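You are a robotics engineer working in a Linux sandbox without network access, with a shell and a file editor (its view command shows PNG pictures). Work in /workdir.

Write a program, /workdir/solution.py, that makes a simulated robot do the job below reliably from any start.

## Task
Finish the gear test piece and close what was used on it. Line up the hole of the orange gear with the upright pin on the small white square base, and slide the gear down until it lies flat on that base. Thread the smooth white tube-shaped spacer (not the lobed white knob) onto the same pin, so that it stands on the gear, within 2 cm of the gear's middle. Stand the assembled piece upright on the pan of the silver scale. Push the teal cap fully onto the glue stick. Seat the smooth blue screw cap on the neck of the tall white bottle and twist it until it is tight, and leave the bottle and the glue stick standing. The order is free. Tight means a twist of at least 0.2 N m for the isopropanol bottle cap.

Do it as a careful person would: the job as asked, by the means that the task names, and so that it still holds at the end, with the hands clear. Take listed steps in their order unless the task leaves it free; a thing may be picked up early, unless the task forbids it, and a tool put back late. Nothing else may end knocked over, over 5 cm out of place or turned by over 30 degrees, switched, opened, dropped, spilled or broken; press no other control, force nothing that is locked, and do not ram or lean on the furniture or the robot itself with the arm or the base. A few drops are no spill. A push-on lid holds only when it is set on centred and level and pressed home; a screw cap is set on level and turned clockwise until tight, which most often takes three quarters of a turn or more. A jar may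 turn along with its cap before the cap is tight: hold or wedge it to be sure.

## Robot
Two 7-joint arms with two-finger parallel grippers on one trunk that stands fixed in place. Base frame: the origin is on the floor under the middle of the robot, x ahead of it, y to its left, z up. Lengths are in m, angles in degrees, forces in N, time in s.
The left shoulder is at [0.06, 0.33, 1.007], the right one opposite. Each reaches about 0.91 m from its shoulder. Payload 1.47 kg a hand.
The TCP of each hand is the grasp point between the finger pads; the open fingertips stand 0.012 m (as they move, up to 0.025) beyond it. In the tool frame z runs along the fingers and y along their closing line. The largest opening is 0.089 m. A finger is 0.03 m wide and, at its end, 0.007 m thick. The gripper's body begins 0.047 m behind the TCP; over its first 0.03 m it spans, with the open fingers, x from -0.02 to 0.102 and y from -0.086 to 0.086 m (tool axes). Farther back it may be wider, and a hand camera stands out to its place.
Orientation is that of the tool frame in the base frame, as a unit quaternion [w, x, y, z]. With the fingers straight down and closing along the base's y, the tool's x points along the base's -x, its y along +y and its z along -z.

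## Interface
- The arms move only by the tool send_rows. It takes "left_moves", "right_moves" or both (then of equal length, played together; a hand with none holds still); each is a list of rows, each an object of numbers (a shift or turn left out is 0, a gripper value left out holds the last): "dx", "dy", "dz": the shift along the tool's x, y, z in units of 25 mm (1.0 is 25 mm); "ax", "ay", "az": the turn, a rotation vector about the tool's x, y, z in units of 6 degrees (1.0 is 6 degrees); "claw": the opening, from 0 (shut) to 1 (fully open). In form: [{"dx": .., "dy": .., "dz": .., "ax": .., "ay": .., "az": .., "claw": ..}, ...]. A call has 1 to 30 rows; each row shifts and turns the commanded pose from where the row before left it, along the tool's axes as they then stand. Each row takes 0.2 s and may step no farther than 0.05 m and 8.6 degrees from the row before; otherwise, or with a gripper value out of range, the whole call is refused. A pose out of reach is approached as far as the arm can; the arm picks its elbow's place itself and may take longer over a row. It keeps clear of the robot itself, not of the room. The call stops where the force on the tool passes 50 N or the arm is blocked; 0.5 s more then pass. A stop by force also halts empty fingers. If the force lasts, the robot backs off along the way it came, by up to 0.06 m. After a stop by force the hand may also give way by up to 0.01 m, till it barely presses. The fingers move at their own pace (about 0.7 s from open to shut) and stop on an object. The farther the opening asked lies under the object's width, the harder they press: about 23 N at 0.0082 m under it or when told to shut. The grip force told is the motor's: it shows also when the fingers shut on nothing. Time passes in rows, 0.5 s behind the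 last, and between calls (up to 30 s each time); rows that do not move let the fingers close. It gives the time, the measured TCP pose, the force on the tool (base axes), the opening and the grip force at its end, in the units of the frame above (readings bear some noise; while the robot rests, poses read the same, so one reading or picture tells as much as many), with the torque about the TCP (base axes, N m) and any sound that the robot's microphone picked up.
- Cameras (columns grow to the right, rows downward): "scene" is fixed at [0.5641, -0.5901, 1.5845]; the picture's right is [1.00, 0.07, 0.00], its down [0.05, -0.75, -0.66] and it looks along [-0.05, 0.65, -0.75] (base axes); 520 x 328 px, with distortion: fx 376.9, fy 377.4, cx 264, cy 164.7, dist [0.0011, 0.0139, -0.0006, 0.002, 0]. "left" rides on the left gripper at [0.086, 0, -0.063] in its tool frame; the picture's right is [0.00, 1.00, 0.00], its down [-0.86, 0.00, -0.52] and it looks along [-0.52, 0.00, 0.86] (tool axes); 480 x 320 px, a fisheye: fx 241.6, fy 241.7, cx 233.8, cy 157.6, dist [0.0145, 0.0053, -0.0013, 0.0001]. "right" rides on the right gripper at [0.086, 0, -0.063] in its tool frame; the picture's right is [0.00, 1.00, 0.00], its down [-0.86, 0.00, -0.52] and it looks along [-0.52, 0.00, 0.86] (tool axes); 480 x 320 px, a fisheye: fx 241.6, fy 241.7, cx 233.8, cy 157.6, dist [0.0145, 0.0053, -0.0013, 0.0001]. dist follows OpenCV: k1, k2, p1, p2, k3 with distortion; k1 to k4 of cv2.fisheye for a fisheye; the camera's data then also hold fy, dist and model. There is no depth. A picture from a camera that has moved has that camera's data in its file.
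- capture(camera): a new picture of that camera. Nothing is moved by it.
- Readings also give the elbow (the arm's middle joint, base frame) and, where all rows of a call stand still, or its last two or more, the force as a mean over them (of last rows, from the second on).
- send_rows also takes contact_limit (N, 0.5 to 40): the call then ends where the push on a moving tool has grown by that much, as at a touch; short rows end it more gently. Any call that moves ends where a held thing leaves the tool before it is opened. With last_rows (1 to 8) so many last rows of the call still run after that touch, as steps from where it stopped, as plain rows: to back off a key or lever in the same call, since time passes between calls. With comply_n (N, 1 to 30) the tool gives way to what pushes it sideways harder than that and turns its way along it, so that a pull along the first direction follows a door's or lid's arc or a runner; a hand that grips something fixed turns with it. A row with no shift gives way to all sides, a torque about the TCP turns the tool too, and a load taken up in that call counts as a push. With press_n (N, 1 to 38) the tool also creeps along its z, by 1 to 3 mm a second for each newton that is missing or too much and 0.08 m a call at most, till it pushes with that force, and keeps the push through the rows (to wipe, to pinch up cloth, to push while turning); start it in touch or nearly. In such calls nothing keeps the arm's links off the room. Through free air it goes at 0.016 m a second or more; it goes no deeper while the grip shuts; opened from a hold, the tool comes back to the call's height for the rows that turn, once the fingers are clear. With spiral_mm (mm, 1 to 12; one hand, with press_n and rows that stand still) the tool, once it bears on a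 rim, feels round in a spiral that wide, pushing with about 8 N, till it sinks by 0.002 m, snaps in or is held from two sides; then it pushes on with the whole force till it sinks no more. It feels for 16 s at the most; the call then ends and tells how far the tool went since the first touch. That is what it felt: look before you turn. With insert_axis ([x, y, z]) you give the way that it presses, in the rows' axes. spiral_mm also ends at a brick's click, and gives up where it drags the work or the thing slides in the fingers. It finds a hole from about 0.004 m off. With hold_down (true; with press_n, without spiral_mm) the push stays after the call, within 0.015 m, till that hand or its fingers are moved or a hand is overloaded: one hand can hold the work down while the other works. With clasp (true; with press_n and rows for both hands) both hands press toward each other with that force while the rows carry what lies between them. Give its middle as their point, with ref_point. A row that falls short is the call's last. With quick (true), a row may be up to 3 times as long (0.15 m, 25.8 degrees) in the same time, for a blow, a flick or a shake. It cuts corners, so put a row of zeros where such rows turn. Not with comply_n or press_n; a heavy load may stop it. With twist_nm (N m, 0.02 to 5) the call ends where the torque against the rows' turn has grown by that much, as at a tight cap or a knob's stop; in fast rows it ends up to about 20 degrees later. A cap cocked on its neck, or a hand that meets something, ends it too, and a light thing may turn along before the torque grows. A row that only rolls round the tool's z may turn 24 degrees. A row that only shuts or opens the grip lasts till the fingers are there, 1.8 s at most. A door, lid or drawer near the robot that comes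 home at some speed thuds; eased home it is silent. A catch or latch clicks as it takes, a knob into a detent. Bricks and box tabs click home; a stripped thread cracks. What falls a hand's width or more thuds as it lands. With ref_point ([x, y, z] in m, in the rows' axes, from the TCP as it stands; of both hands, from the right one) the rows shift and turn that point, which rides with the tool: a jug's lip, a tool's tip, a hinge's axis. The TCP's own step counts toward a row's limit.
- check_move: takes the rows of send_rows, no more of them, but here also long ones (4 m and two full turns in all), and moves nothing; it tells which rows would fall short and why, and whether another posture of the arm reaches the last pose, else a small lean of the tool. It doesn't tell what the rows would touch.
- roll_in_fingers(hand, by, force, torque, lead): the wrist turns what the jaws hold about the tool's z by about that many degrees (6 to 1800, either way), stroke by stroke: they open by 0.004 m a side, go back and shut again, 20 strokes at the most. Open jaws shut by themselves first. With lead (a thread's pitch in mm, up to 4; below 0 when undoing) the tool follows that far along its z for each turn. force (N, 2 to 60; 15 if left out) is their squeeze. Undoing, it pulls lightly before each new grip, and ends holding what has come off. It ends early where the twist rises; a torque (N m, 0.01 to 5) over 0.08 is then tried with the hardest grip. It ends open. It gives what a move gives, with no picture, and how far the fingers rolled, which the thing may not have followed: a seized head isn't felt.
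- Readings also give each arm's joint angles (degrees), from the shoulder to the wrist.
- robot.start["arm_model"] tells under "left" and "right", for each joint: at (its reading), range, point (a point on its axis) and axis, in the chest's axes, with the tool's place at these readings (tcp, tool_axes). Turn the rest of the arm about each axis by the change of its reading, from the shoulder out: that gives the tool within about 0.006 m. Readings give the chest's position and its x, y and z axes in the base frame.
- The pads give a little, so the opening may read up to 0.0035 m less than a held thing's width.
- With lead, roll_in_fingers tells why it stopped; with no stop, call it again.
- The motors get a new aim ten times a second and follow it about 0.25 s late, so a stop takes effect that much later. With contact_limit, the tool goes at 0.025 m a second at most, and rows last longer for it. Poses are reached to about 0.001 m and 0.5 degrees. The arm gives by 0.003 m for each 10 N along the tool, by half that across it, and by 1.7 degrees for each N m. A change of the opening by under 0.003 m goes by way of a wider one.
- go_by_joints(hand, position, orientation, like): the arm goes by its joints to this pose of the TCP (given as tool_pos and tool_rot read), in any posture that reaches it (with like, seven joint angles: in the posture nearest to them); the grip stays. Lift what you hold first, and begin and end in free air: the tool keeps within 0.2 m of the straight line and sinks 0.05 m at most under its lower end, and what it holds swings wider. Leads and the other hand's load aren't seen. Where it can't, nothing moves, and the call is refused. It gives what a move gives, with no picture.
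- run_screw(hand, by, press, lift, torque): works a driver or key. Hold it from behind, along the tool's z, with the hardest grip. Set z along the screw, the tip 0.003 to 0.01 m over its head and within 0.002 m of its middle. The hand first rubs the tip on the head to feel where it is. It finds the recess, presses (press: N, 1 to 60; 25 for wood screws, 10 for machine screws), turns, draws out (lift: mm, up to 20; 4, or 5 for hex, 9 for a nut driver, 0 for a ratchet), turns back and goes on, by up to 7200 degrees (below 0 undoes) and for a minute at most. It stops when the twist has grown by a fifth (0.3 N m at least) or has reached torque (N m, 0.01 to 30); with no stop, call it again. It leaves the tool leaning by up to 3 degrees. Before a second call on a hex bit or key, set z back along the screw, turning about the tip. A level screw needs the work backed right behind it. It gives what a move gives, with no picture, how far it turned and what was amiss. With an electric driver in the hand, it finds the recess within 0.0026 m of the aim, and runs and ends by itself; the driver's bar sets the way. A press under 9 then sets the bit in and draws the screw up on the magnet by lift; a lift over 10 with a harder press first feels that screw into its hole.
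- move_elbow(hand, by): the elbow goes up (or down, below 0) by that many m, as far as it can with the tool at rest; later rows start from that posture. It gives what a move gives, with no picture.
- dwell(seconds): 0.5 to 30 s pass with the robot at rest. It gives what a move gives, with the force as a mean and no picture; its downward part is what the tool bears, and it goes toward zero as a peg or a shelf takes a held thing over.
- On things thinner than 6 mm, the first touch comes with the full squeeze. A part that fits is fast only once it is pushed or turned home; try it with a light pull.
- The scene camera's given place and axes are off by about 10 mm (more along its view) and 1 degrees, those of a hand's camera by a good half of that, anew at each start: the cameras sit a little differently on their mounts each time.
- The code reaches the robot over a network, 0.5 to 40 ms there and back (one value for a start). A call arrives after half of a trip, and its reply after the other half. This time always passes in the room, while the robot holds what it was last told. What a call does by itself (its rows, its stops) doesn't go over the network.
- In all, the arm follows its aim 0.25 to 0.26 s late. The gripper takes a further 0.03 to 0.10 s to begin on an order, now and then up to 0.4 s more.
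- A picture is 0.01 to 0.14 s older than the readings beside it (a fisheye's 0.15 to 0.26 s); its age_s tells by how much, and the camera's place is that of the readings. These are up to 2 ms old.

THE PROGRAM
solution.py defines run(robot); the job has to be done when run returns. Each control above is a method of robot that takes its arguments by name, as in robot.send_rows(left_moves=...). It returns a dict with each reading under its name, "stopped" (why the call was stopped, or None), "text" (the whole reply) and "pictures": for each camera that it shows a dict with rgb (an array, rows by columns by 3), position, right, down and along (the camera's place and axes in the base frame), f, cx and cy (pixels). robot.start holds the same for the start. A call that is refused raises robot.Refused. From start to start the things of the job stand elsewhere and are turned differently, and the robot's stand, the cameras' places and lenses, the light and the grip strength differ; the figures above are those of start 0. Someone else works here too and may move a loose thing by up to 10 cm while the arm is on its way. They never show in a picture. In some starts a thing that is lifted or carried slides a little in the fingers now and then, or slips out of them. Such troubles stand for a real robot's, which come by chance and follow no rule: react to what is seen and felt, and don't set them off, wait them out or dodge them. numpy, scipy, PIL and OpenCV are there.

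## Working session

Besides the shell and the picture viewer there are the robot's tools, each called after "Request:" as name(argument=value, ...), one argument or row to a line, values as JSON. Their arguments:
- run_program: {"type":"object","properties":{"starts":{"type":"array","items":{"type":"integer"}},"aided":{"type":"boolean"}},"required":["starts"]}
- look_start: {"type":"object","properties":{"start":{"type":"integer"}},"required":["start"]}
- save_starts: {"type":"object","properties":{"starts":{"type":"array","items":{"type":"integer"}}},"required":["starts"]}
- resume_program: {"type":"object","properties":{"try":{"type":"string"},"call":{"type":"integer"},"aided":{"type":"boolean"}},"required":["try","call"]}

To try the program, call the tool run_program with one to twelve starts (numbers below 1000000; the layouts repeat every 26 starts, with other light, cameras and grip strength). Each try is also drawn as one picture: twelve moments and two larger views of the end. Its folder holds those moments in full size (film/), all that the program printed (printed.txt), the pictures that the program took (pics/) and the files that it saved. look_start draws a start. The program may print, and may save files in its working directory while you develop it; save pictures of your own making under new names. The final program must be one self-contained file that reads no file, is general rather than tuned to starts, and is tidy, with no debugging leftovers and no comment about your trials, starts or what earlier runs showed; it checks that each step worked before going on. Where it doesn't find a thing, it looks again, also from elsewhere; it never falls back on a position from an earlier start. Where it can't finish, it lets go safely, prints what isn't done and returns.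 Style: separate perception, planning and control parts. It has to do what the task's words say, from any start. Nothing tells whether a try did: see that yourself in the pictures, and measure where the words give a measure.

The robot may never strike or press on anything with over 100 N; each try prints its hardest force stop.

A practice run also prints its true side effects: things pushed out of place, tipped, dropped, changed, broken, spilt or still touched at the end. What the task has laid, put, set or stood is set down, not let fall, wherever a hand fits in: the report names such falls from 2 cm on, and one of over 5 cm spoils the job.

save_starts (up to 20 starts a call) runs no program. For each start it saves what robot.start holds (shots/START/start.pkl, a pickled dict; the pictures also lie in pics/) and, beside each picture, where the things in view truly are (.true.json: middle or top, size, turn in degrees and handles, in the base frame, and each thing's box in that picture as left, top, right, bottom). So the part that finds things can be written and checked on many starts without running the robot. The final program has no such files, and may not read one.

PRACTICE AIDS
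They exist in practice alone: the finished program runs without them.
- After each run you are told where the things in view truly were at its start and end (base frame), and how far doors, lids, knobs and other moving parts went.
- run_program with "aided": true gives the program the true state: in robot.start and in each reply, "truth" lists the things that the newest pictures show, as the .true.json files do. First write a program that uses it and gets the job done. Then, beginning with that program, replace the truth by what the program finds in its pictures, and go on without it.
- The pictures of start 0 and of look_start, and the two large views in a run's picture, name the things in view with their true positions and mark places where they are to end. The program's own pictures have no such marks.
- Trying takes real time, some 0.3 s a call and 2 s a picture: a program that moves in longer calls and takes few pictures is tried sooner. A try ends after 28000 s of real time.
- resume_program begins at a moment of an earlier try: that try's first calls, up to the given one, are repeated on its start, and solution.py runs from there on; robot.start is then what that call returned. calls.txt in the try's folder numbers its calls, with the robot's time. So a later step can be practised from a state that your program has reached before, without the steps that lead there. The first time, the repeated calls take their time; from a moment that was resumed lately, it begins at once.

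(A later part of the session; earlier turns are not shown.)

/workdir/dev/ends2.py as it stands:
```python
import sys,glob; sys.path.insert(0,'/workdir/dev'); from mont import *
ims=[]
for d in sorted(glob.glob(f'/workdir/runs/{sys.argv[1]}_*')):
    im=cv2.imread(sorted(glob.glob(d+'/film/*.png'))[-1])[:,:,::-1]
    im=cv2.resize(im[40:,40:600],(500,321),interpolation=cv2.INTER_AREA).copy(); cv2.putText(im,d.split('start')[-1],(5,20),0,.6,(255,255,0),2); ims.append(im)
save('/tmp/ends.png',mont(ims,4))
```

Request:
run_program(
  starts=[530073,530074,530075,530076,530077,530078,530079,530080,530081,530082,530083,530084],
)

```text
start 530073: the program ran to its end; ended at 356 s after 267 calls; force stops 0; side effects: none; picture: runs/068_start530073/film.png
truly, at the start (base frame, m): printed gear middle [0.525, 0.127, 0.768], turned 131.0 degrees; test axle foot top [0.394, 0.179, 0.767], turned -61.0 degrees; printed spacer middle [0.376, -0.154, 0.772], turned 91.0 degrees; printed test axle middle [0.394, 0.179, 0.782], turned -61.0 degrees; kitchen scale pan top [0.758, -0.05, 0.778], turned -90.0 degrees; glue stick middle [0.575, 0.388, 0.803], turned 87.0 degrees; isopropanol bottle middle [0.561, -0.014, 0.851], turned -143.0 degrees; isopropanol bottle cap middle [0.5, -0.15, 0.768], turned -90.0 degrees; kitchen scale tare button middle [0.654, -0.105, 0.779], slid to -0.0 (shut 0.0, open 0.002); glue stick cap middle [0.45, 0.33, 0.774], turned -90.0 degrees; printed knob middle [0.66, -0.18, 0.772], turned 12.0 degrees
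truly, at the end (base frame, m): printed gear middle [0.758, -0.05, 0.794], turned 127.0 degrees; test axle foot top [0.758, -0.049, 0.785], turned -70.0 degrees; printed spacer middle [0.757, -0.049, 0.814], turned 112.0 degrees; printed test axle middle [0.758, -0.049, 0.8], turned -70.0 degrees; kitchen scale pan top [0.758, -0.05, 0.778], turned -90.0 degrees; glue stick middle [0.576, 0.388, 0.803], turned 87.0 degrees; isopropanol bottle middle [0.561, -0.015, 0.851], turned -156.0 degrees; glue stick cap middle [0.576, 0.388, 0.842], turned -80.0 degrees
truly, parts that move: kitchen scale tare button slides from 0 (shut) to 2 (open) mm: -0 at the start, -0 to -0 on the way, -0 at the end
Done: the test piece, assembled and on the scale
Done: the cap on the glue stick
Done: the cap tight on the bottle

start 530074: the program ran to its end; ended at 313 s after 236 calls; force stops 0; side effects: none; picture: runs/068_start530074/film.png
truly, at the start (base frame, m): printed gear middle [0.409, 0.099, 0.768], turned -30.0 degrees; test axle foot top [0.537, 0.051, 0.767], turned 148.0 degrees; printed spacer middle [0.43, -0.047, 0.772], turned -50.0 degrees; printed test axle middle [0.537, 0.051, 0.782], turned 148.0 degrees; kitchen scale pan top [0.758, -0.05, 0.778], turned -90.0 degrees; glue stick middle [0.49, 0.249, 0.803], turned 175.0 degrees; isopropanol bottle middle [0.468, -0.273, 0.851], turned -134.0 degrees; isopropanol bottle cap middle [0.5, -0.15, 0.768], turned -90.0 degrees; glue stick cap middle [0.45, 0.33, 0.774], turned -90.0 degrees; kitchen scale tare button middle [0.654, -0.105, 0.779], slid to -0.0 (shut 0.0, open 0.002)
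truly, at the end (base frame, m): printed gear middle [0.757, -0.049, 0.794], turned -62.0 degrees; test axle foot top [0.757, -0.049, 0.785], turned 110.0 degrees; printed spacer middle [0.758, -0.049, 0.814], turned -89.0 degrees; printed test axle middle [0.757, -0.049, 0.8], turned 110.0 degrees; kitchen scale pan top [0.758, -0.05, 0.778], turned -90.0 degrees; glue stick middle [0.491, 0.249, 0.803], turned 175.0 degrees; isopropanol bottle middle [0.473, -0.275, 0.851], turned -148.0 degrees; isopropanol bottle cap middle [0.473, -0.275, 0.939], turned 61.0 degrees; glue stick cap middle [0.491, 0.249, 0.842], turned -81.0 degrees
truly, parts that move: kitchen scale tare button slides from 0 (shut) to 2 (open) mm: -0 at the start, -0 to -0 on the way, -0 at the end
Done: the test piece, assembled and on the scale
Done: the cap on the glue stick
Done: the cap tight on the bottle

start 530075: the program ran to its end; ended at 330 s after 247 calls; force stops 0; side effects: none; picture: runs/068_start530075/film.png
truly, at the start (base frame, m): printed gear middle [0.361, 0.372, 0.768], turned -99.0 degrees; test axle foot top [0.412, 0.011, 0.767], turned -147.0 degrees; printed spacer middle [0.504, 0.091, 0.772], turned -138.0 degrees; printed test axle middle [0.412, 0.011, 0.782], turned -147.0 degrees; kitchen scale pan top [0.758, -0.1, 0.778], turned -90.0 degrees; glue stick middle [0.434, 0.465, 0.803], turned -13.0 degrees; isopropanol bottle middle [0.582, -0.308, 0.851], turned 96.0 degrees; glue stick cap middle [0.45, 0.28, 0.774], turned -90.0 degrees; isopropanol bottle cap middle [0.5, -0.2, 0.768], turned -90.0 degrees
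truly, at the end (base frame, m): printed gear middle [0.757, -0.098, 0.794], turned -157.0 degrees; test axle foot top [0.756, -0.098, 0.785], turned -160.0 degrees; printed spacer middle [0.757, -0.098, 0.814], turned -161.0 degrees; printed test axle middle [0.756, -0.098, 0.8], turned -160.0 degrees; kitchen scale pan top [0.758, -0.1, 0.778], turned -90.0 degrees; glue stick middle [0.434, 0.465, 0.803], turned -13.0 degrees; isopropanol bottle middle [0.585, -0.31, 0.851], turned 89.0 degrees; glue stick cap middle [0.434, 0.465, 0.842], turned -60.0 degrees; isopropanol bottle cap middle [0.585, -0.31, 0.939], turned -13.0 degrees
truly, parts that move: kitchen scale tare button slides from 0 (shut) to 2 (open) mm: -0 at the start, -0 to -0 on the way, -0 at the end; filament dryer key slides from 0 (shut) to 3 (open) mm: -0 at the start, -0 to -0 on the way, -0 at the end
Done: the test piece, assembled and on the scale
Done: the cap on the glue stick
Done: the cap tight on the bottle

start 530076: the program ran to its end; ended at 333 s after 252 calls; force stops 0; side effects: none; picture: runs/068_start530076/film.png
truly, at the start (base frame, m): printed gear middle [0.546, 0.399, 0.768], turned -155.0 degrees; test axle foot top [0.555, 0.106, 0.767], turned -146.0 degrees; printed spacer middle [0.441, 0.02, 0.772], turned 153.0 degrees; printed test axle middle [0.555, 0.106, 0.782], turned -146.0 degrees; kitchen scale pan top [0.758, -0.05, 0.778], turned -90.0 degrees; glue stick middle [0.424, 0.419, 0.803], turned 65.0 degrees; isopropanol bottle middle [0.37, -0.098, 0.851], turned -2.0 degrees; glue stick cap middle [0.45, 0.33, 0.774], turned -90.0 degrees; isopropanol bottle cap middle [0.5, -0.15, 0.768], turned -90.0 degrees;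 sponge middle [0.65, 0.24, 0.776]; usb stick middle [0.625, 0.39, 0.764], turned -70.0 degrees; kitchen scale tare button middle [0.654, -0.105, 0.779], slid to -0.0 (shut 0.0, open 0.002)
truly, at the end (base frame, m): printed gear middle [0.758, -0.049, 0.794], turned 164.0 degrees; test axle foot top [0.758, -0.05, 0.785], turned -160.0 degrees; printed spacer middle [0.758, -0.05, 0.814], turned 160.0 degrees; printed test axle middle [0.758, -0.05, 0.8], turned -160.0 degrees; kitchen scale pan top [0.758, -0.05, 0.778], turned -90.0 degrees; glue stick middle [0.424, 0.419, 0.803], turned 65.0 degrees; isopropanol bottle middle [0.369, -0.099, 0.851], turned -26.0 degrees; glue stick cap middle [0.424, 0.419, 0.842], turned -149.0 degrees
truly, parts that move: kitchen scale tare button slides from 0 (shut) to 2 (open) mm: -0 at the start, -0 to -0 on the way, -0 at the end; top pedestal drawer slides from 0 (shut) to 455 (open) mm: 0 at the start, 0 to 0 on the way, 0 at the end
Done: the test piece, assembled and on the scale
Done: the cap on the glue stick
Done: the cap tight on the bottle

start 530077: the program ran to its end; ended at 318 s after 236 calls; force stops 0; side effects: none; picture: runs/068_start530077/film.png
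truly, at the start (base frame, m): printed gear middle [0.352, 0.137, 0.768], turned 175.0 degrees; test axle foot top [0.5, 0.002, 0.767], turned 51.0 degrees; printed spacer middle [0.526, 0.123, 0.772], turned 110.0 degrees; printed test axle middle [0.5, 0.002, 0.782], turned 51.0 degrees; kitchen scale pan top [0.708, -0.1, 0.778], turned -90.0 degrees; glue stick middle [0.471, 0.218, 0.803], turned -157.0 degrees; isopropanol bottle middle [0.332, -0.16, 0.851], turned 65.0 degrees; glue stick cap middle [0.4, 0.28, 0.774], turned -90.0 degrees; sponge middle [0.6, 0.19, 0.776]; usb stick middle [0.575, 0.34, 0.764], turned -70.0 degrees; isopropanol bottle cap middle [0.45, -0.2, 0.768], turned -90.0 degrees; peeled brim middle [0.685, 0.235, 0.76], turned -162.0 degrees; slipped failed print middle [0.71, 0.112, 0.774], turned -90.0 degrees
truly, at the end (base frame, m): printed gear middle [0.708, -0.1, 0.794], turned 138.0 degrees; test axle foot top [0.708, -0.101, 0.785], turned 20.0 degrees; printed spacer middle [0.707, -0.1, 0.814], turned 38.0 degrees; printed test axle middle [0.708, -0.101, 0.8], turned 20.0 degrees; kitchen scale pan top [0.708, -0.1, 0.778], turned -90.0 degrees; glue stick middle [0.473, 0.217, 0.803], turned -157.0 degrees; isopropanol bottle middle [0.337, -0.162, 0.851], turned 44.0 degrees; isopropanol bottle cap middle [0.337, -0.162, 0.939], turned -101.0 degrees; sanding block middle [0.585, 0.52, 0.775], turned -95.0 degrees
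truly, parts that move: kitchen scale tare button slides from 0 (shut) to 2 (open) mm: -0 at the start, -0 to -0 on the way, -0 at the end
Done: the test piece, assembled and on the scale
Done: the cap on the glue stick
Done: the cap tight on the bottle

start 530078: the program ran to its end; ended at 348 s after 259 calls; force stops 0; side effects: none; picture: runs/068_start530078/film.png
truly, at the start (base frame, m): printed gear middle [0.521, 0.274, 0.768], turned 30.0 degrees; test axle foot top [0.464, 0.141, 0.767], turned 7.0 degrees; printed spacer middle [0.446, -0.13, 0.772], turned -112.0 degrees; printed test axle middle [0.464, 0.141, 0.782], turned 7.0 degrees; kitchen scale pan top [0.758, -0.05, 0.778], turned -90.0 degrees; glue stick middle [0.438, 0.389, 0.803], turned 107.0 degrees; isopropanol bottle middle [0.442, 0.05, 0.851], turned 105.0 degrees; glue stick cap middle [0.45, 0.33, 0.774], turned -90.0 degrees; isopropanol bottle cap middle [0.5, -0.15, 0.768], turned -90.0 degrees; sponge middle [0.65, 0.24, 0.776]
truly, at the end (base frame, m): printed gear middle [0.757, -0.05, 0.794], turned 61.0 degrees; test axle foot top [0.757, -0.05, 0.785], turned 20.0 degrees; printed spacer middle [0.757, -0.05, 0.814], turned -28.0 degrees; printed test axle middle [0.757, -0.05, 0.8], turned 20.0 degrees; kitchen scale pan top [0.758, -0.05, 0.778], turned -90.0 degrees; glue stick middle [0.439, 0.39, 0.803], turned 107.0 degrees; isopropanol bottle middle [0.521, 0.0, 0.851], turned 80.0 degrees; glue stick cap middle [0.439, 0.39, 0.842], turned 0.0 degrees
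truly, parts that move: kitchen scale tare button slides from 0 (shut) to 2 (open) mm: -0 at the start, -0 to -0 on the way, -0 at the end
Done: the test piece, assembled and on the scale
Done: the cap on the glue stick
Done: the cap tight on the bottle

start 530079: the program ran to its end; ended at 355 s after 256 calls; force stops 0; side effects: none; picture: runs/068_start530079/film.png
truly, at the start (base frame, m): printed gear middle [0.532, 0.328, 0.768], turned 103.0 degrees; test axle foot top [0.462, 0.15, 0.767], turned 178.0 degrees; printed spacer middle [0.369, -0.029, 0.772], turned -120.0 degrees; printed test axle middle [0.462, 0.15, 0.782], turned 178.0 degrees; kitchen scale pan top [0.758, -0.1, 0.778], turned -90.0 degrees; glue stick middle [0.543, 0.024, 0.803], turned -130.0 degrees; isopropanol bottle middle [0.406, -0.249, 0.851], turned -146.0 degrees; glue stick cap middle [0.45, 0.28, 0.774], turned -90.0 degrees; isopropanol bottle cap middle [0.5, -0.2, 0.768], turned -90.0 degrees; sponge middle [0.65, 0.19, 0.776]; usb stick middle [0.625, 0.34, 0.764], turned -70.0 degrees; kitchen scale tare button middle [0.654, -0.155, 0.779], slid to -0.0 (shut 0.0, open 0.002)
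truly, at the end (base frame, m): printed gear middle [0.756, -0.1, 0.794], turned -12.0 degrees; test axle foot top [0.757, -0.1, 0.785], turned 110.0 degrees; printed spacer middle [0.757, -0.1, 0.814], turned -178.0 degrees; printed test axle middle [0.757, -0.1, 0.8], turned 110.0 degrees; kitchen scale pan top [0.758, -0.1, 0.778], turned -90.0 degrees; glue stick middle [0.544, 0.023, 0.803], turned -129.0 degrees; isopropanol bottle middle [0.41, -0.25, 0.851], turned -165.0 degrees; isopropanol bottle cap middle [0.41, -0.25, 0.939], turned 109.0 degrees
truly, parts that move: kitchen scale tare button slides from 0 (shut) to 2 (open) mm: -0 at the start, -0 to -0 on the way, -0 at the end
Done: the test piece, assembled and on the scale
Done: the cap on the glue stick
Done: the cap tight on the bottle

start 530080: the program ran to its end; ended at 310 s after 235 calls; force stops 0; side effects: none; picture: runs/068_start530080/film.png
truly, at the start (base frame, m): printed gear middle [0.616, -0.031, 0.768], turned -146.0 degrees; test axle foot top [0.632, -0.164, 0.767], turned -176.0 degrees; printed spacer middle [0.459, 0.153, 0.772], turned -39.0 degrees; printed test axle middle [0.632, -0.164, 0.782], turned -176.0 degrees; kitchen scale pan top [0.808, -0.15, 0.778], turned -90.0 degrees; glue stick middle [0.611, 0.316, 0.803], turned 26.0 degrees; isopropanol bottle middle [0.447, -0.075, 0.851], turned 45.0 degrees; glue stick cap middle [0.5, 0.23, 0.774], turned -90.0 degrees; isopropanol bottle cap middle [0.55, -0.25, 0.768], turned -90.0 degrees
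truly, at the end (base frame, m): printed gear middle [0.808, -0.151, 0.794], turned -157.0 degrees; test axle foot top [0.807, -0.15, 0.785], turned -170.0 degrees; printed spacer middle [0.808, -0.151, 0.814], turned -84.0 degrees; printed test axle middle [0.807, -0.15, 0.8], turned -170.0 degrees; kitchen scale pan top [0.808, -0.15, 0.778], turned -90.0 degrees; glue stick middle [0.611, 0.316, 0.803], turned 26.0 degrees; isopropanol bottle middle [0.45, -0.074, 0.851], turned 28.0 degrees
truly, parts that move: kitchen scale tare button slides from 0 (shut) to 2 (open) mm: -0 at the start, -0 to -0 on the way, -0 at the end
Done: the test piece, assembled and on the scale
Done: the cap on the glue stick
Done: the cap tight on the bottle

start 530081: the program ran to its end; ended at 321 s after 236 calls; force stops 0; side effects: none; picture: runs/068_start530081/film.png
truly, at the start (base frame, m): printed gear middle [0.369, 0.283, 0.768], turned -134.0 degrees; test axle foot top [0.555, 0.054, 0.767], turned -22.0 degrees; printed spacer middle [0.513, -0.033, 0.772], turned 158.0 degrees; printed test axle middle [0.555, 0.054, 0.782], turned -22.0 degrees; kitchen scale pan top [0.758, -0.1, 0.778], turned -90.0 degrees; glue stick middle [0.55, 0.294, 0.803], turned -168.0 degrees; isopropanol bottle middle [0.476, -0.342, 0.851], turned 68.0 degrees; glue stick cap middle [0.45, 0.28, 0.774], turned -90.0 degrees; isopropanol bottle cap middle [0.5, -0.2, 0.768], turned -90.0 degrees; sponge middle [0.65, 0.19, 0.776]
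truly, at the end (base frame, m): printed gear middle [0.758, -0.099, 0.794], turned 160.0 degrees; test axle foot top [0.757, -0.099, 0.785], turned -70.0 degrees; printed spacer middle [0.758, -0.098, 0.814], turned 96.0 degrees; printed test axle middle [0.757, -0.099, 0.8], turned -70.0 degrees; kitchen scale pan top [0.758, -0.1, 0.778], turned -90.0 degrees; glue stick middle [0.551, 0.294, 0.803], turned -168.0 degrees; isopropanol bottle middle [0.479, -0.345, 0.851], turned 48.0 degrees; isopropanol bottle cap middle [0.479, -0.345, 0.939], turned -23.0 degrees; glue stick cap middle [0.551, 0.294, 0.842], turned -59.0 degrees
truly, parts that move: kitchen scale tare button slides from 0 (shut) to 2 (open) mm: -0 at the start, -0 to -0 on the way, -0 at the end
Done: the test piece, assembled and on the scale
Done: the cap on the glue stick
Done: the cap tight on the bottle

start 530082: the program ran to its end; ended at 352 s after 267 calls; force stops 0; side effects: none; picture: runs/068_start530082/film.png
truly, at the start (base frame, m): printed gear middle [0.325, 0.109, 0.768], turned -71.0 degrees; test axle foot top [0.483, 0.3, 0.767], turned -4.0 degrees; printed spacer middle [0.462, 0.167, 0.772], turned 102.0 degrees; printed test axle middle [0.483, 0.3, 0.782], turned -4.0 degrees; kitchen scale pan top [0.708, -0.1, 0.778], turned -90.0 degrees; glue stick middle [0.478, 0.474, 0.803], turned -96.0 degrees; isopropanol bottle middle [0.523, -0.168, 0.851], turned 81.0 degrees; glue stick cap middle [0.4, 0.28, 0.774], turned -90.0 degrees; usb stick middle [0.575, 0.34, 0.764], turned -70.0 degrees; sponge middle [0.6, 0.19, 0.776]
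truly, at the end (base frame, m): printed gear middle [0.689, -0.101, 0.794], turned -60.0 degrees; test axle foot top [0.689, -0.101, 0.785], turned -30.0 degrees; printed spacer middle [0.689, -0.101, 0.814], turned 95.0 degrees; printed test axle middle [0.689, -0.101, 0.8], turned -30.0 degrees; kitchen scale pan top [0.708, -0.1, 0.778], turned -90.0 degrees; glue stick middle [0.478, 0.474, 0.803], turned -96.0 degrees; isopropanol bottle middle [0.514, -0.062, 0.851], turned 79.0 degrees; glue stick cap middle [0.478, 0.474, 0.842], turned -60.0 degrees; sanding block middle [0.585, 0.52, 0.775], turned -95.0 degrees
truly, parts that move: kitchen scale tare button slides from 0 (shut) to 2 (open) mm: -0 at the start, -0 to -0 on the way, -0 at the end
Done: the test piece, assembled and on the scale
Done: the cap on the glue stick
Done: the cap tight on the bottle

start 530083: the program ran to its end; ended at 410 s after 298 calls; force stops 0; side effects: none; picture: runs/068_start530083/film.png
truly, at the start (base frame, m): printed gear middle [0.484, 0.293, 0.768], turned 81.0 degrees; test axle foot top [0.599, 0.287, 0.767], turned 14.0 degrees; printed spacer middle [0.621, 0.157, 0.772], turned -154.0 degrees; printed test axle middle [0.599, 0.287, 0.782], turned 14.0 degrees; kitchen scale pan top [0.808, -0.15, 0.778], turned -90.0 degrees; glue stick middle [0.626, 0.061, 0.803], turned 91.0 degrees; isopropanol bottle middle [0.584, -0.364, 0.851], turned 103.0 degrees; glue stick cap middle [0.5, 0.23, 0.774], turned -90.0 degrees; isopropanol bottle cap middle [0.55, -0.25, 0.768], turned -90.0 degrees
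truly, at the end (base frame, m): printed gear middle [0.798, -0.151, 0.794], turned 37.0 degrees; test axle foot top [0.798, -0.151, 0.785], turned -80.0 degrees; printed spacer middle [0.798, -0.152, 0.814], turned 105.0 degrees; printed test axle middle [0.798, -0.151, 0.8], turned -80.0 degrees; kitchen scale pan top [0.808, -0.15, 0.778], turned -90.0 degrees; glue stick middle [0.627, 0.06, 0.803], turned 91.0 degrees; isopropanol bottle middle [0.586, -0.364, 0.851], turned 92.0 degrees; isopropanol bottle cap middle [0.586, -0.364, 0.939], turned 26.0 degrees
truly, parts that move: kitchen scale tare button slides from 0 (shut) to 2 (open) mm: -0 at the start, -0 to -0 on the way, -0 at the end; filament dryer key slides from 0 (shut) to 3 (open) mm: -0 at the start, -0 to -0 on the way, -0 at the end
Trouble: the move was stopped: stopped in row 9 (left hand): the held thing left the tool; the commanded pose is now the measured one
Trouble: the move was stopped: stopped in row 12 (right hand): the held thing left the tool; the commanded pose is now the measured one
Done: the test piece, assembled and on the scale
Done: the cap on the glue stick
Done: the cap tight on the bottle

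start 530084: the program ran to its end; ended at 360 s after 256 calls; force stops 0; side effects: none; picture: runs/068_start530084/film.png
truly, at the start (base frame, m): printed gear middle [0.452, 0.188, 0.768], turned 68.0 degrees; test axle foot top [0.54, 0.051, 0.767], turned 125.0 degrees; printed spacer middle [0.459, 0.003, 0.772], turned 67.0 degrees; printed test axle middle [0.54, 0.051, 0.782], turned 125.0 degrees; kitchen scale pan top [0.708, -0.1, 0.778], turned -90.0 degrees; glue stick middle [0.339, 0.339, 0.803], turned 121.0 degrees; isopropanol bottle middle [0.372, 0.028, 0.851], turned -45.0 degrees; kitchen scale tare button middle [0.604, -0.155, 0.779], slid to -0.0 (shut 0.0, open 0.002); isopropanol bottle cap middle [0.45, -0.2, 0.768], turned -90.0 degrees; glue stick cap middle [0.4, 0.28, 0.774], turned -90.0 degrees; printed knob middle [0.61, -0.23, 0.772], turned 12.0 degrees; kitchen scale middle [0.69, -0.1, 0.769], turned -90.0 degrees; sponge middle [0.6, 0.19, 0.776]; usb stick middle [0.575, 0.34, 0.764], turned -70.0 degrees; slipped failed print middle [0.71, 0.112, 0.774], turned -90.0 degrees
truly, at the end (base frame, m): printed gear middle [0.707, -0.099, 0.794], turned 12.0 degrees; test axle foot top [0.707, -0.1, 0.785], turned 20.0 degrees; printed spacer middle [0.707, -0.099, 0.814], turned 150.0 degrees; printed test axle middle [0.707, -0.1, 0.8], turned 20.0 degrees; kitchen scale pan top [0.708, -0.1, 0.778], turned -90.0 degrees; glue stick middle [0.34, 0.338, 0.803], turned 121.0 degrees; isopropanol bottle middle [0.373, 0.029, 0.851], turned -69.0 degrees; glue stick cap middle [0.34, 0.338, 0.842], turned -50.0 degrees
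truly, parts that move: kitchen scale tare button slides from 0 (shut) to 2 (open) mm: -0 at the start, -0 to -0 on the way, -0 at the end
Done: the test piece, assembled and on the scale
Done: the cap on the glue stick
Done: the cap tight on the bottle
```

Request:
run_program(
  starts=[530085,530086,530087,530088,530089,530090,530091,530092,530093,530094,530095,530096],
)

```text
start 530085: the program ran to its end; ended at 330 s after 244 calls; force stops 0; side effects: none; picture: runs/069_start530085/film.png
truly, at the start (base frame, m): printed gear middle [0.45, 0.057, 0.768], turned 75.0 degrees; test axle foot top [0.556, -0.045, 0.767], turned 68.0 degrees; printed spacer middle [0.406, 0.191, 0.772], turned 102.0 degrees; printed test axle middle [0.556, -0.045, 0.782], turned 68.0 degrees; kitchen scale pan top [0.758, -0.1, 0.778], turned -90.0 degrees; glue stick middle [0.552, 0.18, 0.803], turned 54.0 degrees; isopropanol bottle middle [0.587, -0.303, 0.851], turned 85.0 degrees; glue stick cap middle [0.45, 0.28, 0.774], turned -90.0 degrees; sponge middle [0.65, 0.19, 0.776]; usb stick middle [0.625, 0.34, 0.764], turned -70.0 degrees; isopropanol bottle cap middle [0.5, -0.2, 0.768], turned -90.0 degrees
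truly, at the end (base frame, m): printed gear middle [0.756, -0.102, 0.794], turned 119.0 degrees; test axle foot top [0.757, -0.101, 0.785], turned 110.0 degrees; printed spacer middle [0.757, -0.101, 0.814], turned 134.0 degrees; printed test axle middle [0.757, -0.101, 0.8], turned 110.0 degrees; kitchen scale pan top [0.758, -0.1, 0.778], turned -90.0 degrees; glue stick middle [0.553, 0.18, 0.803], turned 55.0 degrees; isopropanol bottle middle [0.59, -0.302, 0.851], turned 75.0 degrees; isopropanol bottle cap middle [0.59, -0.302, 0.939], turned -14.0 degrees
truly, parts that move: kitchen scale tare button slides from 0 (shut) to 2 (open) mm: -0 at the start, -0 to -0 on the way, -0 at the end; filament dryer key slides from 0 (shut) to 3 (open) mm: -0 at the start, -0 to -0 on the way, -0 at the end
Trouble: the gear is not where it should be
Done: the test piece, assembled and on the scale
Done: the cap on the glue stick
Done: the cap tight on the bottle

start 530086: the program ran to its end; ended at 317 s after 224 calls; force stops 0; side effects: none; picture: runs/069_start530086/film.png
truly, at the start (base frame, m): printed gear middle [0.415, 0.16, 0.768], turned -82.0 degrees; test axle foot top [0.576, 0.025, 0.767], turned 32.0 degrees; printed spacer middle [0.478, 0.14, 0.772], turned -41.0 degrees; printed test axle middle [0.576, 0.025, 0.782], turned 32.0 degrees; kitchen scale pan top [0.758, -0.15, 0.778], turned -90.0 degrees; glue stick middle [0.527, 0.128, 0.803], turned -164.0 degrees; isopropanol bottle middle [0.48, -0.064, 0.851], turned -7.0 degrees; glue stick cap middle [0.45, 0.23, 0.774], turned -90.0 degrees; isopropanol bottle cap middle [0.5, -0.25, 0.768], turned -90.0 degrees; kitchen scale tare button middle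 [0.654, -0.205, 0.779], slid to -0.0 (shut 0.0, open 0.002)
truly, at the end (base frame, m): printed gear middle [0.749, -0.151, 0.794], turned -116.0 degrees; test axle foot top [0.749, -0.15, 0.785], turned 100.0 degrees; printed spacer middle [0.748, -0.15, 0.814], turned 129.0 degrees; printed test axle middle [0.749, -0.15, 0.8], turned 100.0 degrees; kitchen scale pan top [0.758, -0.15, 0.778], turned -90.0 degrees; glue stick middle [0.528, 0.127, 0.803], turned -164.0 degrees; isopropanol bottle middle [0.485, -0.064, 0.851], turned -24.0 degrees
truly, parts that move: kitchen scale tare button slides from 0 (shut) to 2 (open) mm: -0 at the start, -0 to -0 on the way, -0 at the end
Done: the test piece, assembled and on the scale
Done: the cap on the glue stick
Done: the cap tight on the bottle

start 530087: the program ran to its end; ended at 369 s after 281 calls; force stops 0; side effects: none; picture: runs/069_start530087/film.png
truly, at the start (base frame, m): printed gear middle [0.414, -0.057, 0.768], turned 134.0 degrees; test axle foot top [0.49, 0.09, 0.767], turned 7.0 degrees; printed spacer middle [0.508, -0.151, 0.772], turned -19.0 degrees; printed test axle middle [0.49, 0.09, 0.782], turned 7.0 degrees; kitchen scale pan top [0.708, -0.1, 0.778], turned -90.0 degrees; glue stick middle [0.323, 0.285, 0.803], turned 1.0 degrees; isopropanol bottle middle [0.365, -0.158, 0.851], turned 69.0 degrees; isopropanol bottle cap middle [0.45, -0.2, 0.768], turned -90.0 degrees; glue stick cap middle [0.4, 0.28, 0.774], turned -90.0 degrees; kitchen scale tare button middle [0.604, -0.155, 0.779], slid to -0.0 (shut 0.0, open 0.002); sponge middle [0.6, 0.19, 0.776]; printed knob middle [0.61, -0.23, 0.772], turned 12.0 degrees
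truly, at the end (base frame, m): printed gear middle [0.706, -0.1, 0.794], turned -99.0 degrees; test axle foot top [0.707, -0.1, 0.785], turned 20.0 degrees; printed spacer middle [0.707, -0.099, 0.814], turned 143.0 degrees; printed test axle middle [0.707, -0.1, 0.8], turned 20.0 degrees; kitchen scale pan top [0.708, -0.1, 0.778], turned -90.0 degrees; glue stick middle [0.324, 0.285, 0.803], turned 1.0 degrees; isopropanol bottle middle [0.365, -0.159, 0.851], turned 57.0 degrees; glue stick cap middle [0.324, 0.285, 0.842], turned -100.0 degrees; isopropanol bottle cap middle [0.365, -0.159, 0.939], turned -65.0 degrees
truly, parts that move: kitchen scale tare button slides from 0 (shut) to 2 (open) mm: -0 at the start, -0 to -0 on the way, -0 at the end
Done: the test piece, assembled and on the scale
Done: the cap on the glue stick
Done: the cap tight on the bottle

start 530088: the program ran to its end; ended at 357 s after 264 calls; force stops 0; side effects: none; picture: runs/069_start530088/film.png
truly, at the start (base frame, m): printed gear middle [0.572, 0.132, 0.768], turned 91.0 degrees; test axle foot top [0.624, -0.076, 0.767], turned -74.0 degrees; printed spacer middle [0.447, 0.176, 0.772], turned 162.0 degrees; printed test axle middle [0.624, -0.076, 0.782], turned -74.0 degrees; kitchen scale pan top [0.808, -0.1, 0.778], turned -90.0 degrees; glue stick middle [0.413, 0.102, 0.803], turned 135.0 degrees; isopropanol bottle middle [0.587, -0.285, 0.851], turned 164.0 degrees; glue stick cap middle [0.5, 0.28, 0.774], turned -90.0 degrees; isopropanol bottle cap middle [0.55, -0.2, 0.768], turned -90.0 degrees
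truly, at the end (base frame, m): printed gear middle [0.788, -0.099, 0.794], turned 102.0 degrees; test axle foot top [0.788, -0.099, 0.785], turned -70.0 degrees; printed spacer middle [0.788, -0.098, 0.814], turned -113.0 degrees; printed test axle middle [0.788, -0.099, 0.8], turned -70.0 degrees; kitchen scale pan top [0.808, -0.1, 0.778], turned -90.0 degrees; glue stick middle [0.414, 0.102, 0.803], turned 135.0 degrees; isopropanol bottle middle [0.589, -0.286, 0.851], turned 142.0 degrees; isopropanol bottle cap middle [0.589, -0.286, 0.939], turned 1.0 degrees
truly, parts that move: kitchen scale tare button slides from 0 (shut) to 2 (open) mm: -0 at the start, -0 to -0 on the way, -0 at the end; filament dryer key slides from 0 (shut) to 3 (open) mm: -0 at the start, -0 to -0 on the way, -0 at the end
Done: the test piece, assembled and on the scale
Done: the cap on the glue stick
Done: the cap tight on the bottle

start 530089: the program ran to its end; ended at 326 s after 241 calls; force stops 0; side effects: none; picture: runs/069_start530089/film.png
truly, at the start (base frame, m): printed gear middle [0.515, 0.195, 0.768], turned -104.0 degrees; test axle foot top [0.578, -0.022, 0.767], turned 98.0 degrees; printed spacer middle [0.372, -0.197, 0.772], turned 132.0 degrees; printed test axle middle [0.578, -0.022, 0.782], turned 98.0 degrees; kitchen scale pan top [0.758, -0.1, 0.778], turned -90.0 degrees; glue stick middle [0.414, 0.387, 0.803], turned -96.0 degrees; isopropanol bottle middle [0.454, 0.068, 0.851], turned 177.0 degrees; isopropanol bottle cap middle [0.5, -0.2, 0.768], turned -90.0 degrees; glue stick cap middle [0.45, 0.28, 0.774], turned -90.0 degrees; kitchen scale tare button middle [0.654, -0.155, 0.779], slid to -0.0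 (shut 0.0, open 0.002)
truly, at the end (base frame, m): printed gear middle [0.758, -0.099, 0.794], turned -51.0 degrees; test axle foot top [0.758, -0.099, 0.785], turned 110.0 degrees; printed spacer middle [0.757, -0.1, 0.814], turned 133.0 degrees; printed test axle middle [0.758, -0.099, 0.8], turned 110.0 degrees; kitchen scale pan top [0.758, -0.1, 0.778], turned -90.0 degrees; glue stick middle [0.415, 0.387, 0.803], turned -96.0 degrees; isopropanol bottle middle [0.456, 0.073, 0.851], turned 150.0 degrees; glue stick cap middle [0.415, 0.387, 0.842], turned -70.0 degrees
truly, parts that move: kitchen scale tare button slides from 0 (shut) to 2 (open) mm: -0 at the start, -0 to -0 on the way, -0 at the end
Done: the test piece, assembled and on the scale
Done: the cap on the glue stick
Done: the cap tight on the bottle

start 530090: the program ran to its end; ended at 321 s after 231 calls; force stops 0; side effects: none; picture: runs/069_start530090/film.png
truly, at the start (base frame, m): printed gear middle [0.42, 0.335, 0.768], turned 47.0 degrees; test axle foot top [0.517, 0.055, 0.767], turned -71.0 degrees; printed spacer middle [0.475, 0.171, 0.772], turned 0.0 degrees; printed test axle middle [0.517, 0.055, 0.782], turned -71.0 degrees; kitchen scale pan top [0.758, -0.15, 0.778], turned -90.0 degrees; glue stick middle [0.557, 0.437, 0.803], turned -29.0 degrees; isopropanol bottle middle [0.516, -0.122, 0.851], turned -15.0 degrees; glue stick cap middle [0.45, 0.23, 0.774], turned -90.0 degrees; isopropanol bottle cap middle [0.5, -0.25, 0.768], turned -90.0 degrees
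truly, at the end (base frame, m): printed gear middle [0.749, -0.15, 0.794], turned 8.0 degrees; test axle foot top [0.749, -0.15, 0.785], turned -80.0 degrees; printed spacer middle [0.75, -0.15, 0.814], turned 11.0 degrees; printed test axle middle [0.749, -0.15, 0.8], turned -80.0 degrees; kitchen scale pan top [0.758, -0.15, 0.778], turned -90.0 degrees; glue stick middle [0.558, 0.437, 0.803], turned -29.0 degrees; isopropanol bottle middle [0.516, -0.122, 0.851], turned -29.0 degrees; glue stick cap middle [0.558, 0.437, 0.842], turned -69.0 degrees
truly, parts that move: kitchen scale tare button slides from 0 (shut) to 2 (open) mm: -0 at the start, -0 to -0 on the way, -0 at the end
Done: the test piece, assembled and on the scale
Done: the cap on the glue stick
Done: the cap tight on the bottle

start 530091: the program ran to its end; ended at 351 s after 255 calls; force stops 0; side effects: none; picture: runs/069_start530091/film.png
truly, at the start (base frame, m): printed gear middle [0.423, 0.166, 0.768], turned 164.0 degrees; test axle foot top [0.529, 0.194, 0.767], turned -167.0 degrees; printed spacer middle [0.487, 0.024, 0.772], turned -154.0 degrees; printed test axle middle [0.529, 0.194, 0.782], turned -167.0 degrees; kitchen scale pan top [0.808, -0.1, 0.778], turned -90.0 degrees; glue stick middle [0.615, 0.402, 0.803], turned 127.0 degrees; isopropanol bottle middle [0.606, 0.068, 0.851], turned -7.0 degrees; glue stick cap middle [0.5, 0.28, 0.774], turned -90.0 degrees; isopropanol bottle cap middle [0.55, -0.2, 0.768], turned -90.0 degrees
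truly, at the end (base frame, m): printed gear middle [0.787, -0.1, 0.794], turned 174.0 degrees; test axle foot top [0.787, -0.1, 0.785], turned -160.0 degrees; printed spacer middle [0.786, -0.099, 0.814], turned -137.0 degrees; printed test axle middle [0.787, -0.1, 0.8], turned -160.0 degrees; kitchen scale pan top [0.808, -0.1, 0.778], turned -90.0 degrees; glue stick middle [0.616, 0.402, 0.803], turned 127.0 degrees; isopropanol bottle middle [0.609, 0.067, 0.851], turned -23.0 degrees; glue stick cap middle [0.616, 0.402, 0.842], turned -70.0 degrees
truly, parts that move: kitchen scale tare button slides from 0 (shut) to 2 (open) mm: -0 at the start, -0 to -0 on the way, -0 at the end
Done: the test piece, assembled and on the scale
Done: the cap on the glue stick
Done: the cap tight on the bottle

start 530092: the program ran to its end; ended at 366 s after 264 calls; force stops 0; side effects: none; picture: runs/069_start530092/film.png
truly, at the start (base frame, m): printed gear middle [0.586, 0.338, 0.768], turned 48.0 degrees; test axle foot top [0.608, 0.24, 0.767], turned 79.0 degrees; printed spacer middle [0.453, -0.016, 0.772], turned -115.0 degrees; printed test axle middle [0.608, 0.24, 0.782], turned 79.0 degrees; kitchen scale pan top [0.808, -0.15, 0.778], turned -90.0 degrees; glue stick middle [0.421, 0.057, 0.803], turned 123.0 degrees; isopropanol bottle middle [0.584, -0.008, 0.851], turned 64.0 degrees; glue stick cap middle [0.5, 0.23, 0.774], turned -90.0 degrees
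truly, at the end (base frame, m): printed gear middle [0.798, -0.15, 0.794], turned -143.0 degrees; test axle foot top [0.798, -0.151, 0.785], turned -170.0 degrees; printed spacer middle [0.797, -0.151, 0.814], turned 56.0 degrees; printed test axle middle [0.798, -0.151, 0.8], turned -170.0 degrees; kitchen scale pan top [0.808, -0.15, 0.778], turned -90.0 degrees; glue stick middle [0.422, 0.057, 0.803], turned 123.0 degrees; isopropanol bottle middle [0.587, -0.009, 0.851], turned 45.0 degrees
truly, parts that move: kitchen scale tare button slides from 0 (shut) to 2 (open) mm: -0 at the start, -0 to -0 on the way, -0 at the end
Done: the test piece, assembled and on the scale
Done: the cap on the glue stick
Done: the cap tight on the bottle

start 530093: the program ran to its end; ended at 368 s after 265 calls; force stops 0; side effects: none; picture: runs/069_start530093/film.png
truly, at the start (base frame, m): printed gear middle [0.357, -0.059, 0.768], turned 46.0 degrees; test axle foot top [0.363, 0.187, 0.767], turned 150.0 degrees; printed spacer middle [0.336, 0.017, 0.772], turned 40.0 degrees; printed test axle middle [0.363, 0.187, 0.782], turned 150.0 degrees; kitchen scale pan top [0.708, -0.1, 0.778], turned -90.0 degrees; glue stick middle [0.443, 0.156, 0.803], turned -55.0 degrees; isopropanol bottle middle [0.384, -0.254, 0.851], turned -177.0 degrees; glue stick cap middle [0.4, 0.28, 0.774], turned -90.0 degrees; isopropanol bottle cap middle [0.45, -0.2, 0.768], turned -90.0 degrees; sponge middle [0.6, 0.19, 0.776]; usb stick middle [0.575, 0.34, 0.764], turned -70.0 degrees
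truly, at the end (base frame, m): printed gear middle [0.709, -0.098, 0.794], turned -133.0 degrees; test axle foot top [0.708, -0.098, 0.785], turned 20.0 degrees; printed spacer middle [0.707, -0.098, 0.814], turned -99.0 degrees; printed test axle middle [0.708, -0.098, 0.8], turned 20.0 degrees; kitchen scale pan top [0.708, -0.1, 0.778], turned -90.0 degrees; glue stick middle [0.444, 0.155, 0.803], turned -55.0 degrees; isopropanol bottle middle [0.386, -0.254, 0.851], turned 157.0 degrees; isopropanol bottle cap middle [0.386, -0.254, 0.939], turned 81.0 degrees; sanding block middle [0.585, 0.52, 0.775], turned -95.0 degrees
truly, parts that move: kitchen scale tare button slides from 0 (shut) to 2 (open) mm: -0 at the start, -0 to -0 on the way, -0 at the end
Done: the test piece, assembled and on the scale
Done: the cap on the glue stick
Done: the cap tight on the bottle

start 530094: the program ran to its end; ended at 316 s after 231 calls; force stops 0; side effects: none; picture: runs/069_start530094/film.png
truly, at the start (base frame, m): printed gear middle [0.314, 0.218, 0.768], turned 77.0 degrees; test axle foot top [0.369, -0.002, 0.767], turned 164.0 degrees; printed spacer middle [0.375, -0.147, 0.772], turned -66.0 degrees; printed test axle middle [0.369, -0.002, 0.782], turned 164.0 degrees; kitchen scale pan top [0.708, -0.1, 0.778], turned -90.0 degrees; glue stick middle [0.465, 0.281, 0.803], turned 130.0 degrees; isopropanol bottle middle [0.505, 0.074, 0.851], turned 135.0 degrees; glue stick cap middle [0.4, 0.28, 0.774], turned -90.0 degrees; isopropanol bottle cap middle [0.45, -0.2, 0.768], turned -90.0 degrees; sponge middle [0.6, 0.19, 0.776]; usb stick middle [0.575, 0.34, 0.764], turned -70.0 degrees; kitchen scale tare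 button middle [0.604, -0.155, 0.779], slid to -0.0 (shut 0.0, open 0.002); peeled brim middle [0.685, 0.235, 0.76], turned -162.0 degrees; printed knob middle [0.61, -0.23, 0.772], turned 12.0 degrees
truly, at the end (base frame, m): printed gear middle [0.705, -0.101, 0.794], turned -5.0 degrees; test axle foot top [0.705, -0.101, 0.785], turned 110.0 degrees; printed spacer middle [0.705, -0.1, 0.814], turned -89.0 degrees; printed test axle middle [0.705, -0.101, 0.8], turned 110.0 degrees; kitchen scale pan top [0.708, -0.1, 0.778], turned -90.0 degrees; glue stick middle [0.466, 0.281, 0.803], turned 130.0 degrees; isopropanol bottle middle [0.506, 0.076, 0.851], turned 121.0 degrees; glue stick cap middle [0.466, 0.281, 0.842], turned -140.0 degrees; sanding block middle [0.585, 0.52, 0.775], turned -95.0 degrees
truly, parts that move: kitchen scale tare button slides from 0 (shut) to 2 (open) mm: -0 at the start, -0 to -0 on the way, -0 at the end
Done: the test piece, assembled and on the scale
Done: the cap on the glue stick
Done: the cap tight on the bottle

start 530095: the program ran to its end; ended at 355 s after 264 calls; force stops 0; side effects: none; picture: runs/069_start530095/film.png
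truly, at the start (base frame, m): printed gear middle [0.497, 0.416, 0.768], turned 60.0 degrees; test axle foot top [0.503, 0.179, 0.767], turned 168.0 degrees; printed spacer middle [0.601, 0.244, 0.772], turned -96.0 degrees; printed test axle middle [0.503, 0.179, 0.782], turned 168.0 degrees; kitchen scale pan top [0.808, -0.05, 0.778], turned -90.0 degrees; glue stick middle [0.416, 0.241, 0.803], turned 43.0 degrees; isopropanol bottle middle [0.519, -0.059, 0.851], turned 49.0 degrees; glue stick cap middle [0.5, 0.33, 0.774], turned -90.0 degrees; isopropanol bottle cap middle [0.55, -0.15, 0.768], turned -90.0 degrees; kitchen scale tare button middle [0.704, -0.105, 0.779], slid to -0.0 (shut 0.0, open 0.002)
truly, at the end (base frame, m): printed gear middle [0.807, -0.051, 0.794], turned 20.0 degrees; test axle foot top [0.807, -0.05, 0.785], turned 110.0 degrees; printed spacer middle [0.807, -0.05, 0.814], turned -165.0 degrees; printed test axle middle [0.807, -0.05, 0.8], turned 110.0 degrees; kitchen scale pan top [0.808, -0.05, 0.778], turned -90.0 degrees; glue stick middle [0.416, 0.24, 0.803], turned 43.0 degrees; isopropanol bottle middle [0.522, -0.058, 0.851], turned 38.0 degrees; glue stick cap middle [0.416, 0.24, 0.842], turned -100.0 degrees
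truly, parts that move: kitchen scale tare button slides from 0 (shut) to 2 (open) mm: -0 at the start, -0 to -0 on the way, -0 at the end
Done: the test piece, assembled and on the scale
Done: the cap on the glue stick
Done: the cap tight on the bottle

start 530096: the program ran to its end; ended at 323 s after 243 calls; force stops 0; side effects: none; picture: runs/069_start530096/film.png
truly, at the start (base frame, m): printed gear middle [0.368, 0.149, 0.768], turned -73.0 degrees; test axle foot top [0.491, 0.086, 0.767], turned -77.0 degrees; printed spacer middle [0.594, -0.053, 0.772], turned 19.0 degrees; printed test axle middle [0.491, 0.086, 0.782], turned -77.0 degrees; kitchen scale pan top [0.758, -0.1, 0.778], turned -90.0 degrees; glue stick middle [0.516, 0.366, 0.803], turned 64.0 degrees; isopropanol bottle middle [0.397, -0.188, 0.851], turned -21.0 degrees; isopropanol bottle cap middle [0.5, -0.2, 0.768], turned -90.0 degrees; glue stick cap middle [0.45, 0.28, 0.774], turned -90.0 degrees; kitchen scale tare button middle [0.654, -0.155, 0.779], slid to -0.0 (shut 0.0, open 0.002); printed knob middle [0.66, -0.23, 0.772], turned 12.0 degrees
truly, at the end (base frame, m): printed gear middle [0.758, -0.099, 0.794], turned -66.0 degrees; test axle foot top [0.758, -0.1, 0.785], turned -70.0 degrees; printed spacer middle [0.757, -0.099, 0.814], turned 65.0 degrees; printed test axle middle [0.758, -0.1, 0.8], turned -70.0 degrees; kitchen scale pan top [0.758, -0.1, 0.778], turned -90.0 degrees; glue stick middle [0.517, 0.366, 0.803], turned 64.0 degrees; isopropanol bottle middle [0.402, -0.19, 0.851], turned -44.0 degrees; glue stick cap middle [0.517, 0.366, 0.842], turned -89.0 degrees; isopropanol bottle cap middle [0.402,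 -0.19, 0.939], turned -127.0 degrees
truly, parts that move: kitchen scale tare button slides from 0 (shut) to 2 (open) mm: -0 at the start, -0 to -0 on the way, -0 at the end
Done: the test piece, assembled and on the scale
Done: the cap on the glue stick
Done: the cap tight on the bottle
```

```bash
cd /workdir/dev; python ends2.py 068; cp /tmp/ends.png /tmp/ends68.png; python ends2.py 069; cp /tmp/ends.png /tmp/ends69.png; cmp ../solution.py /tmp/solution_v2g.py && echo unchanged
```

```text
unchanged
```

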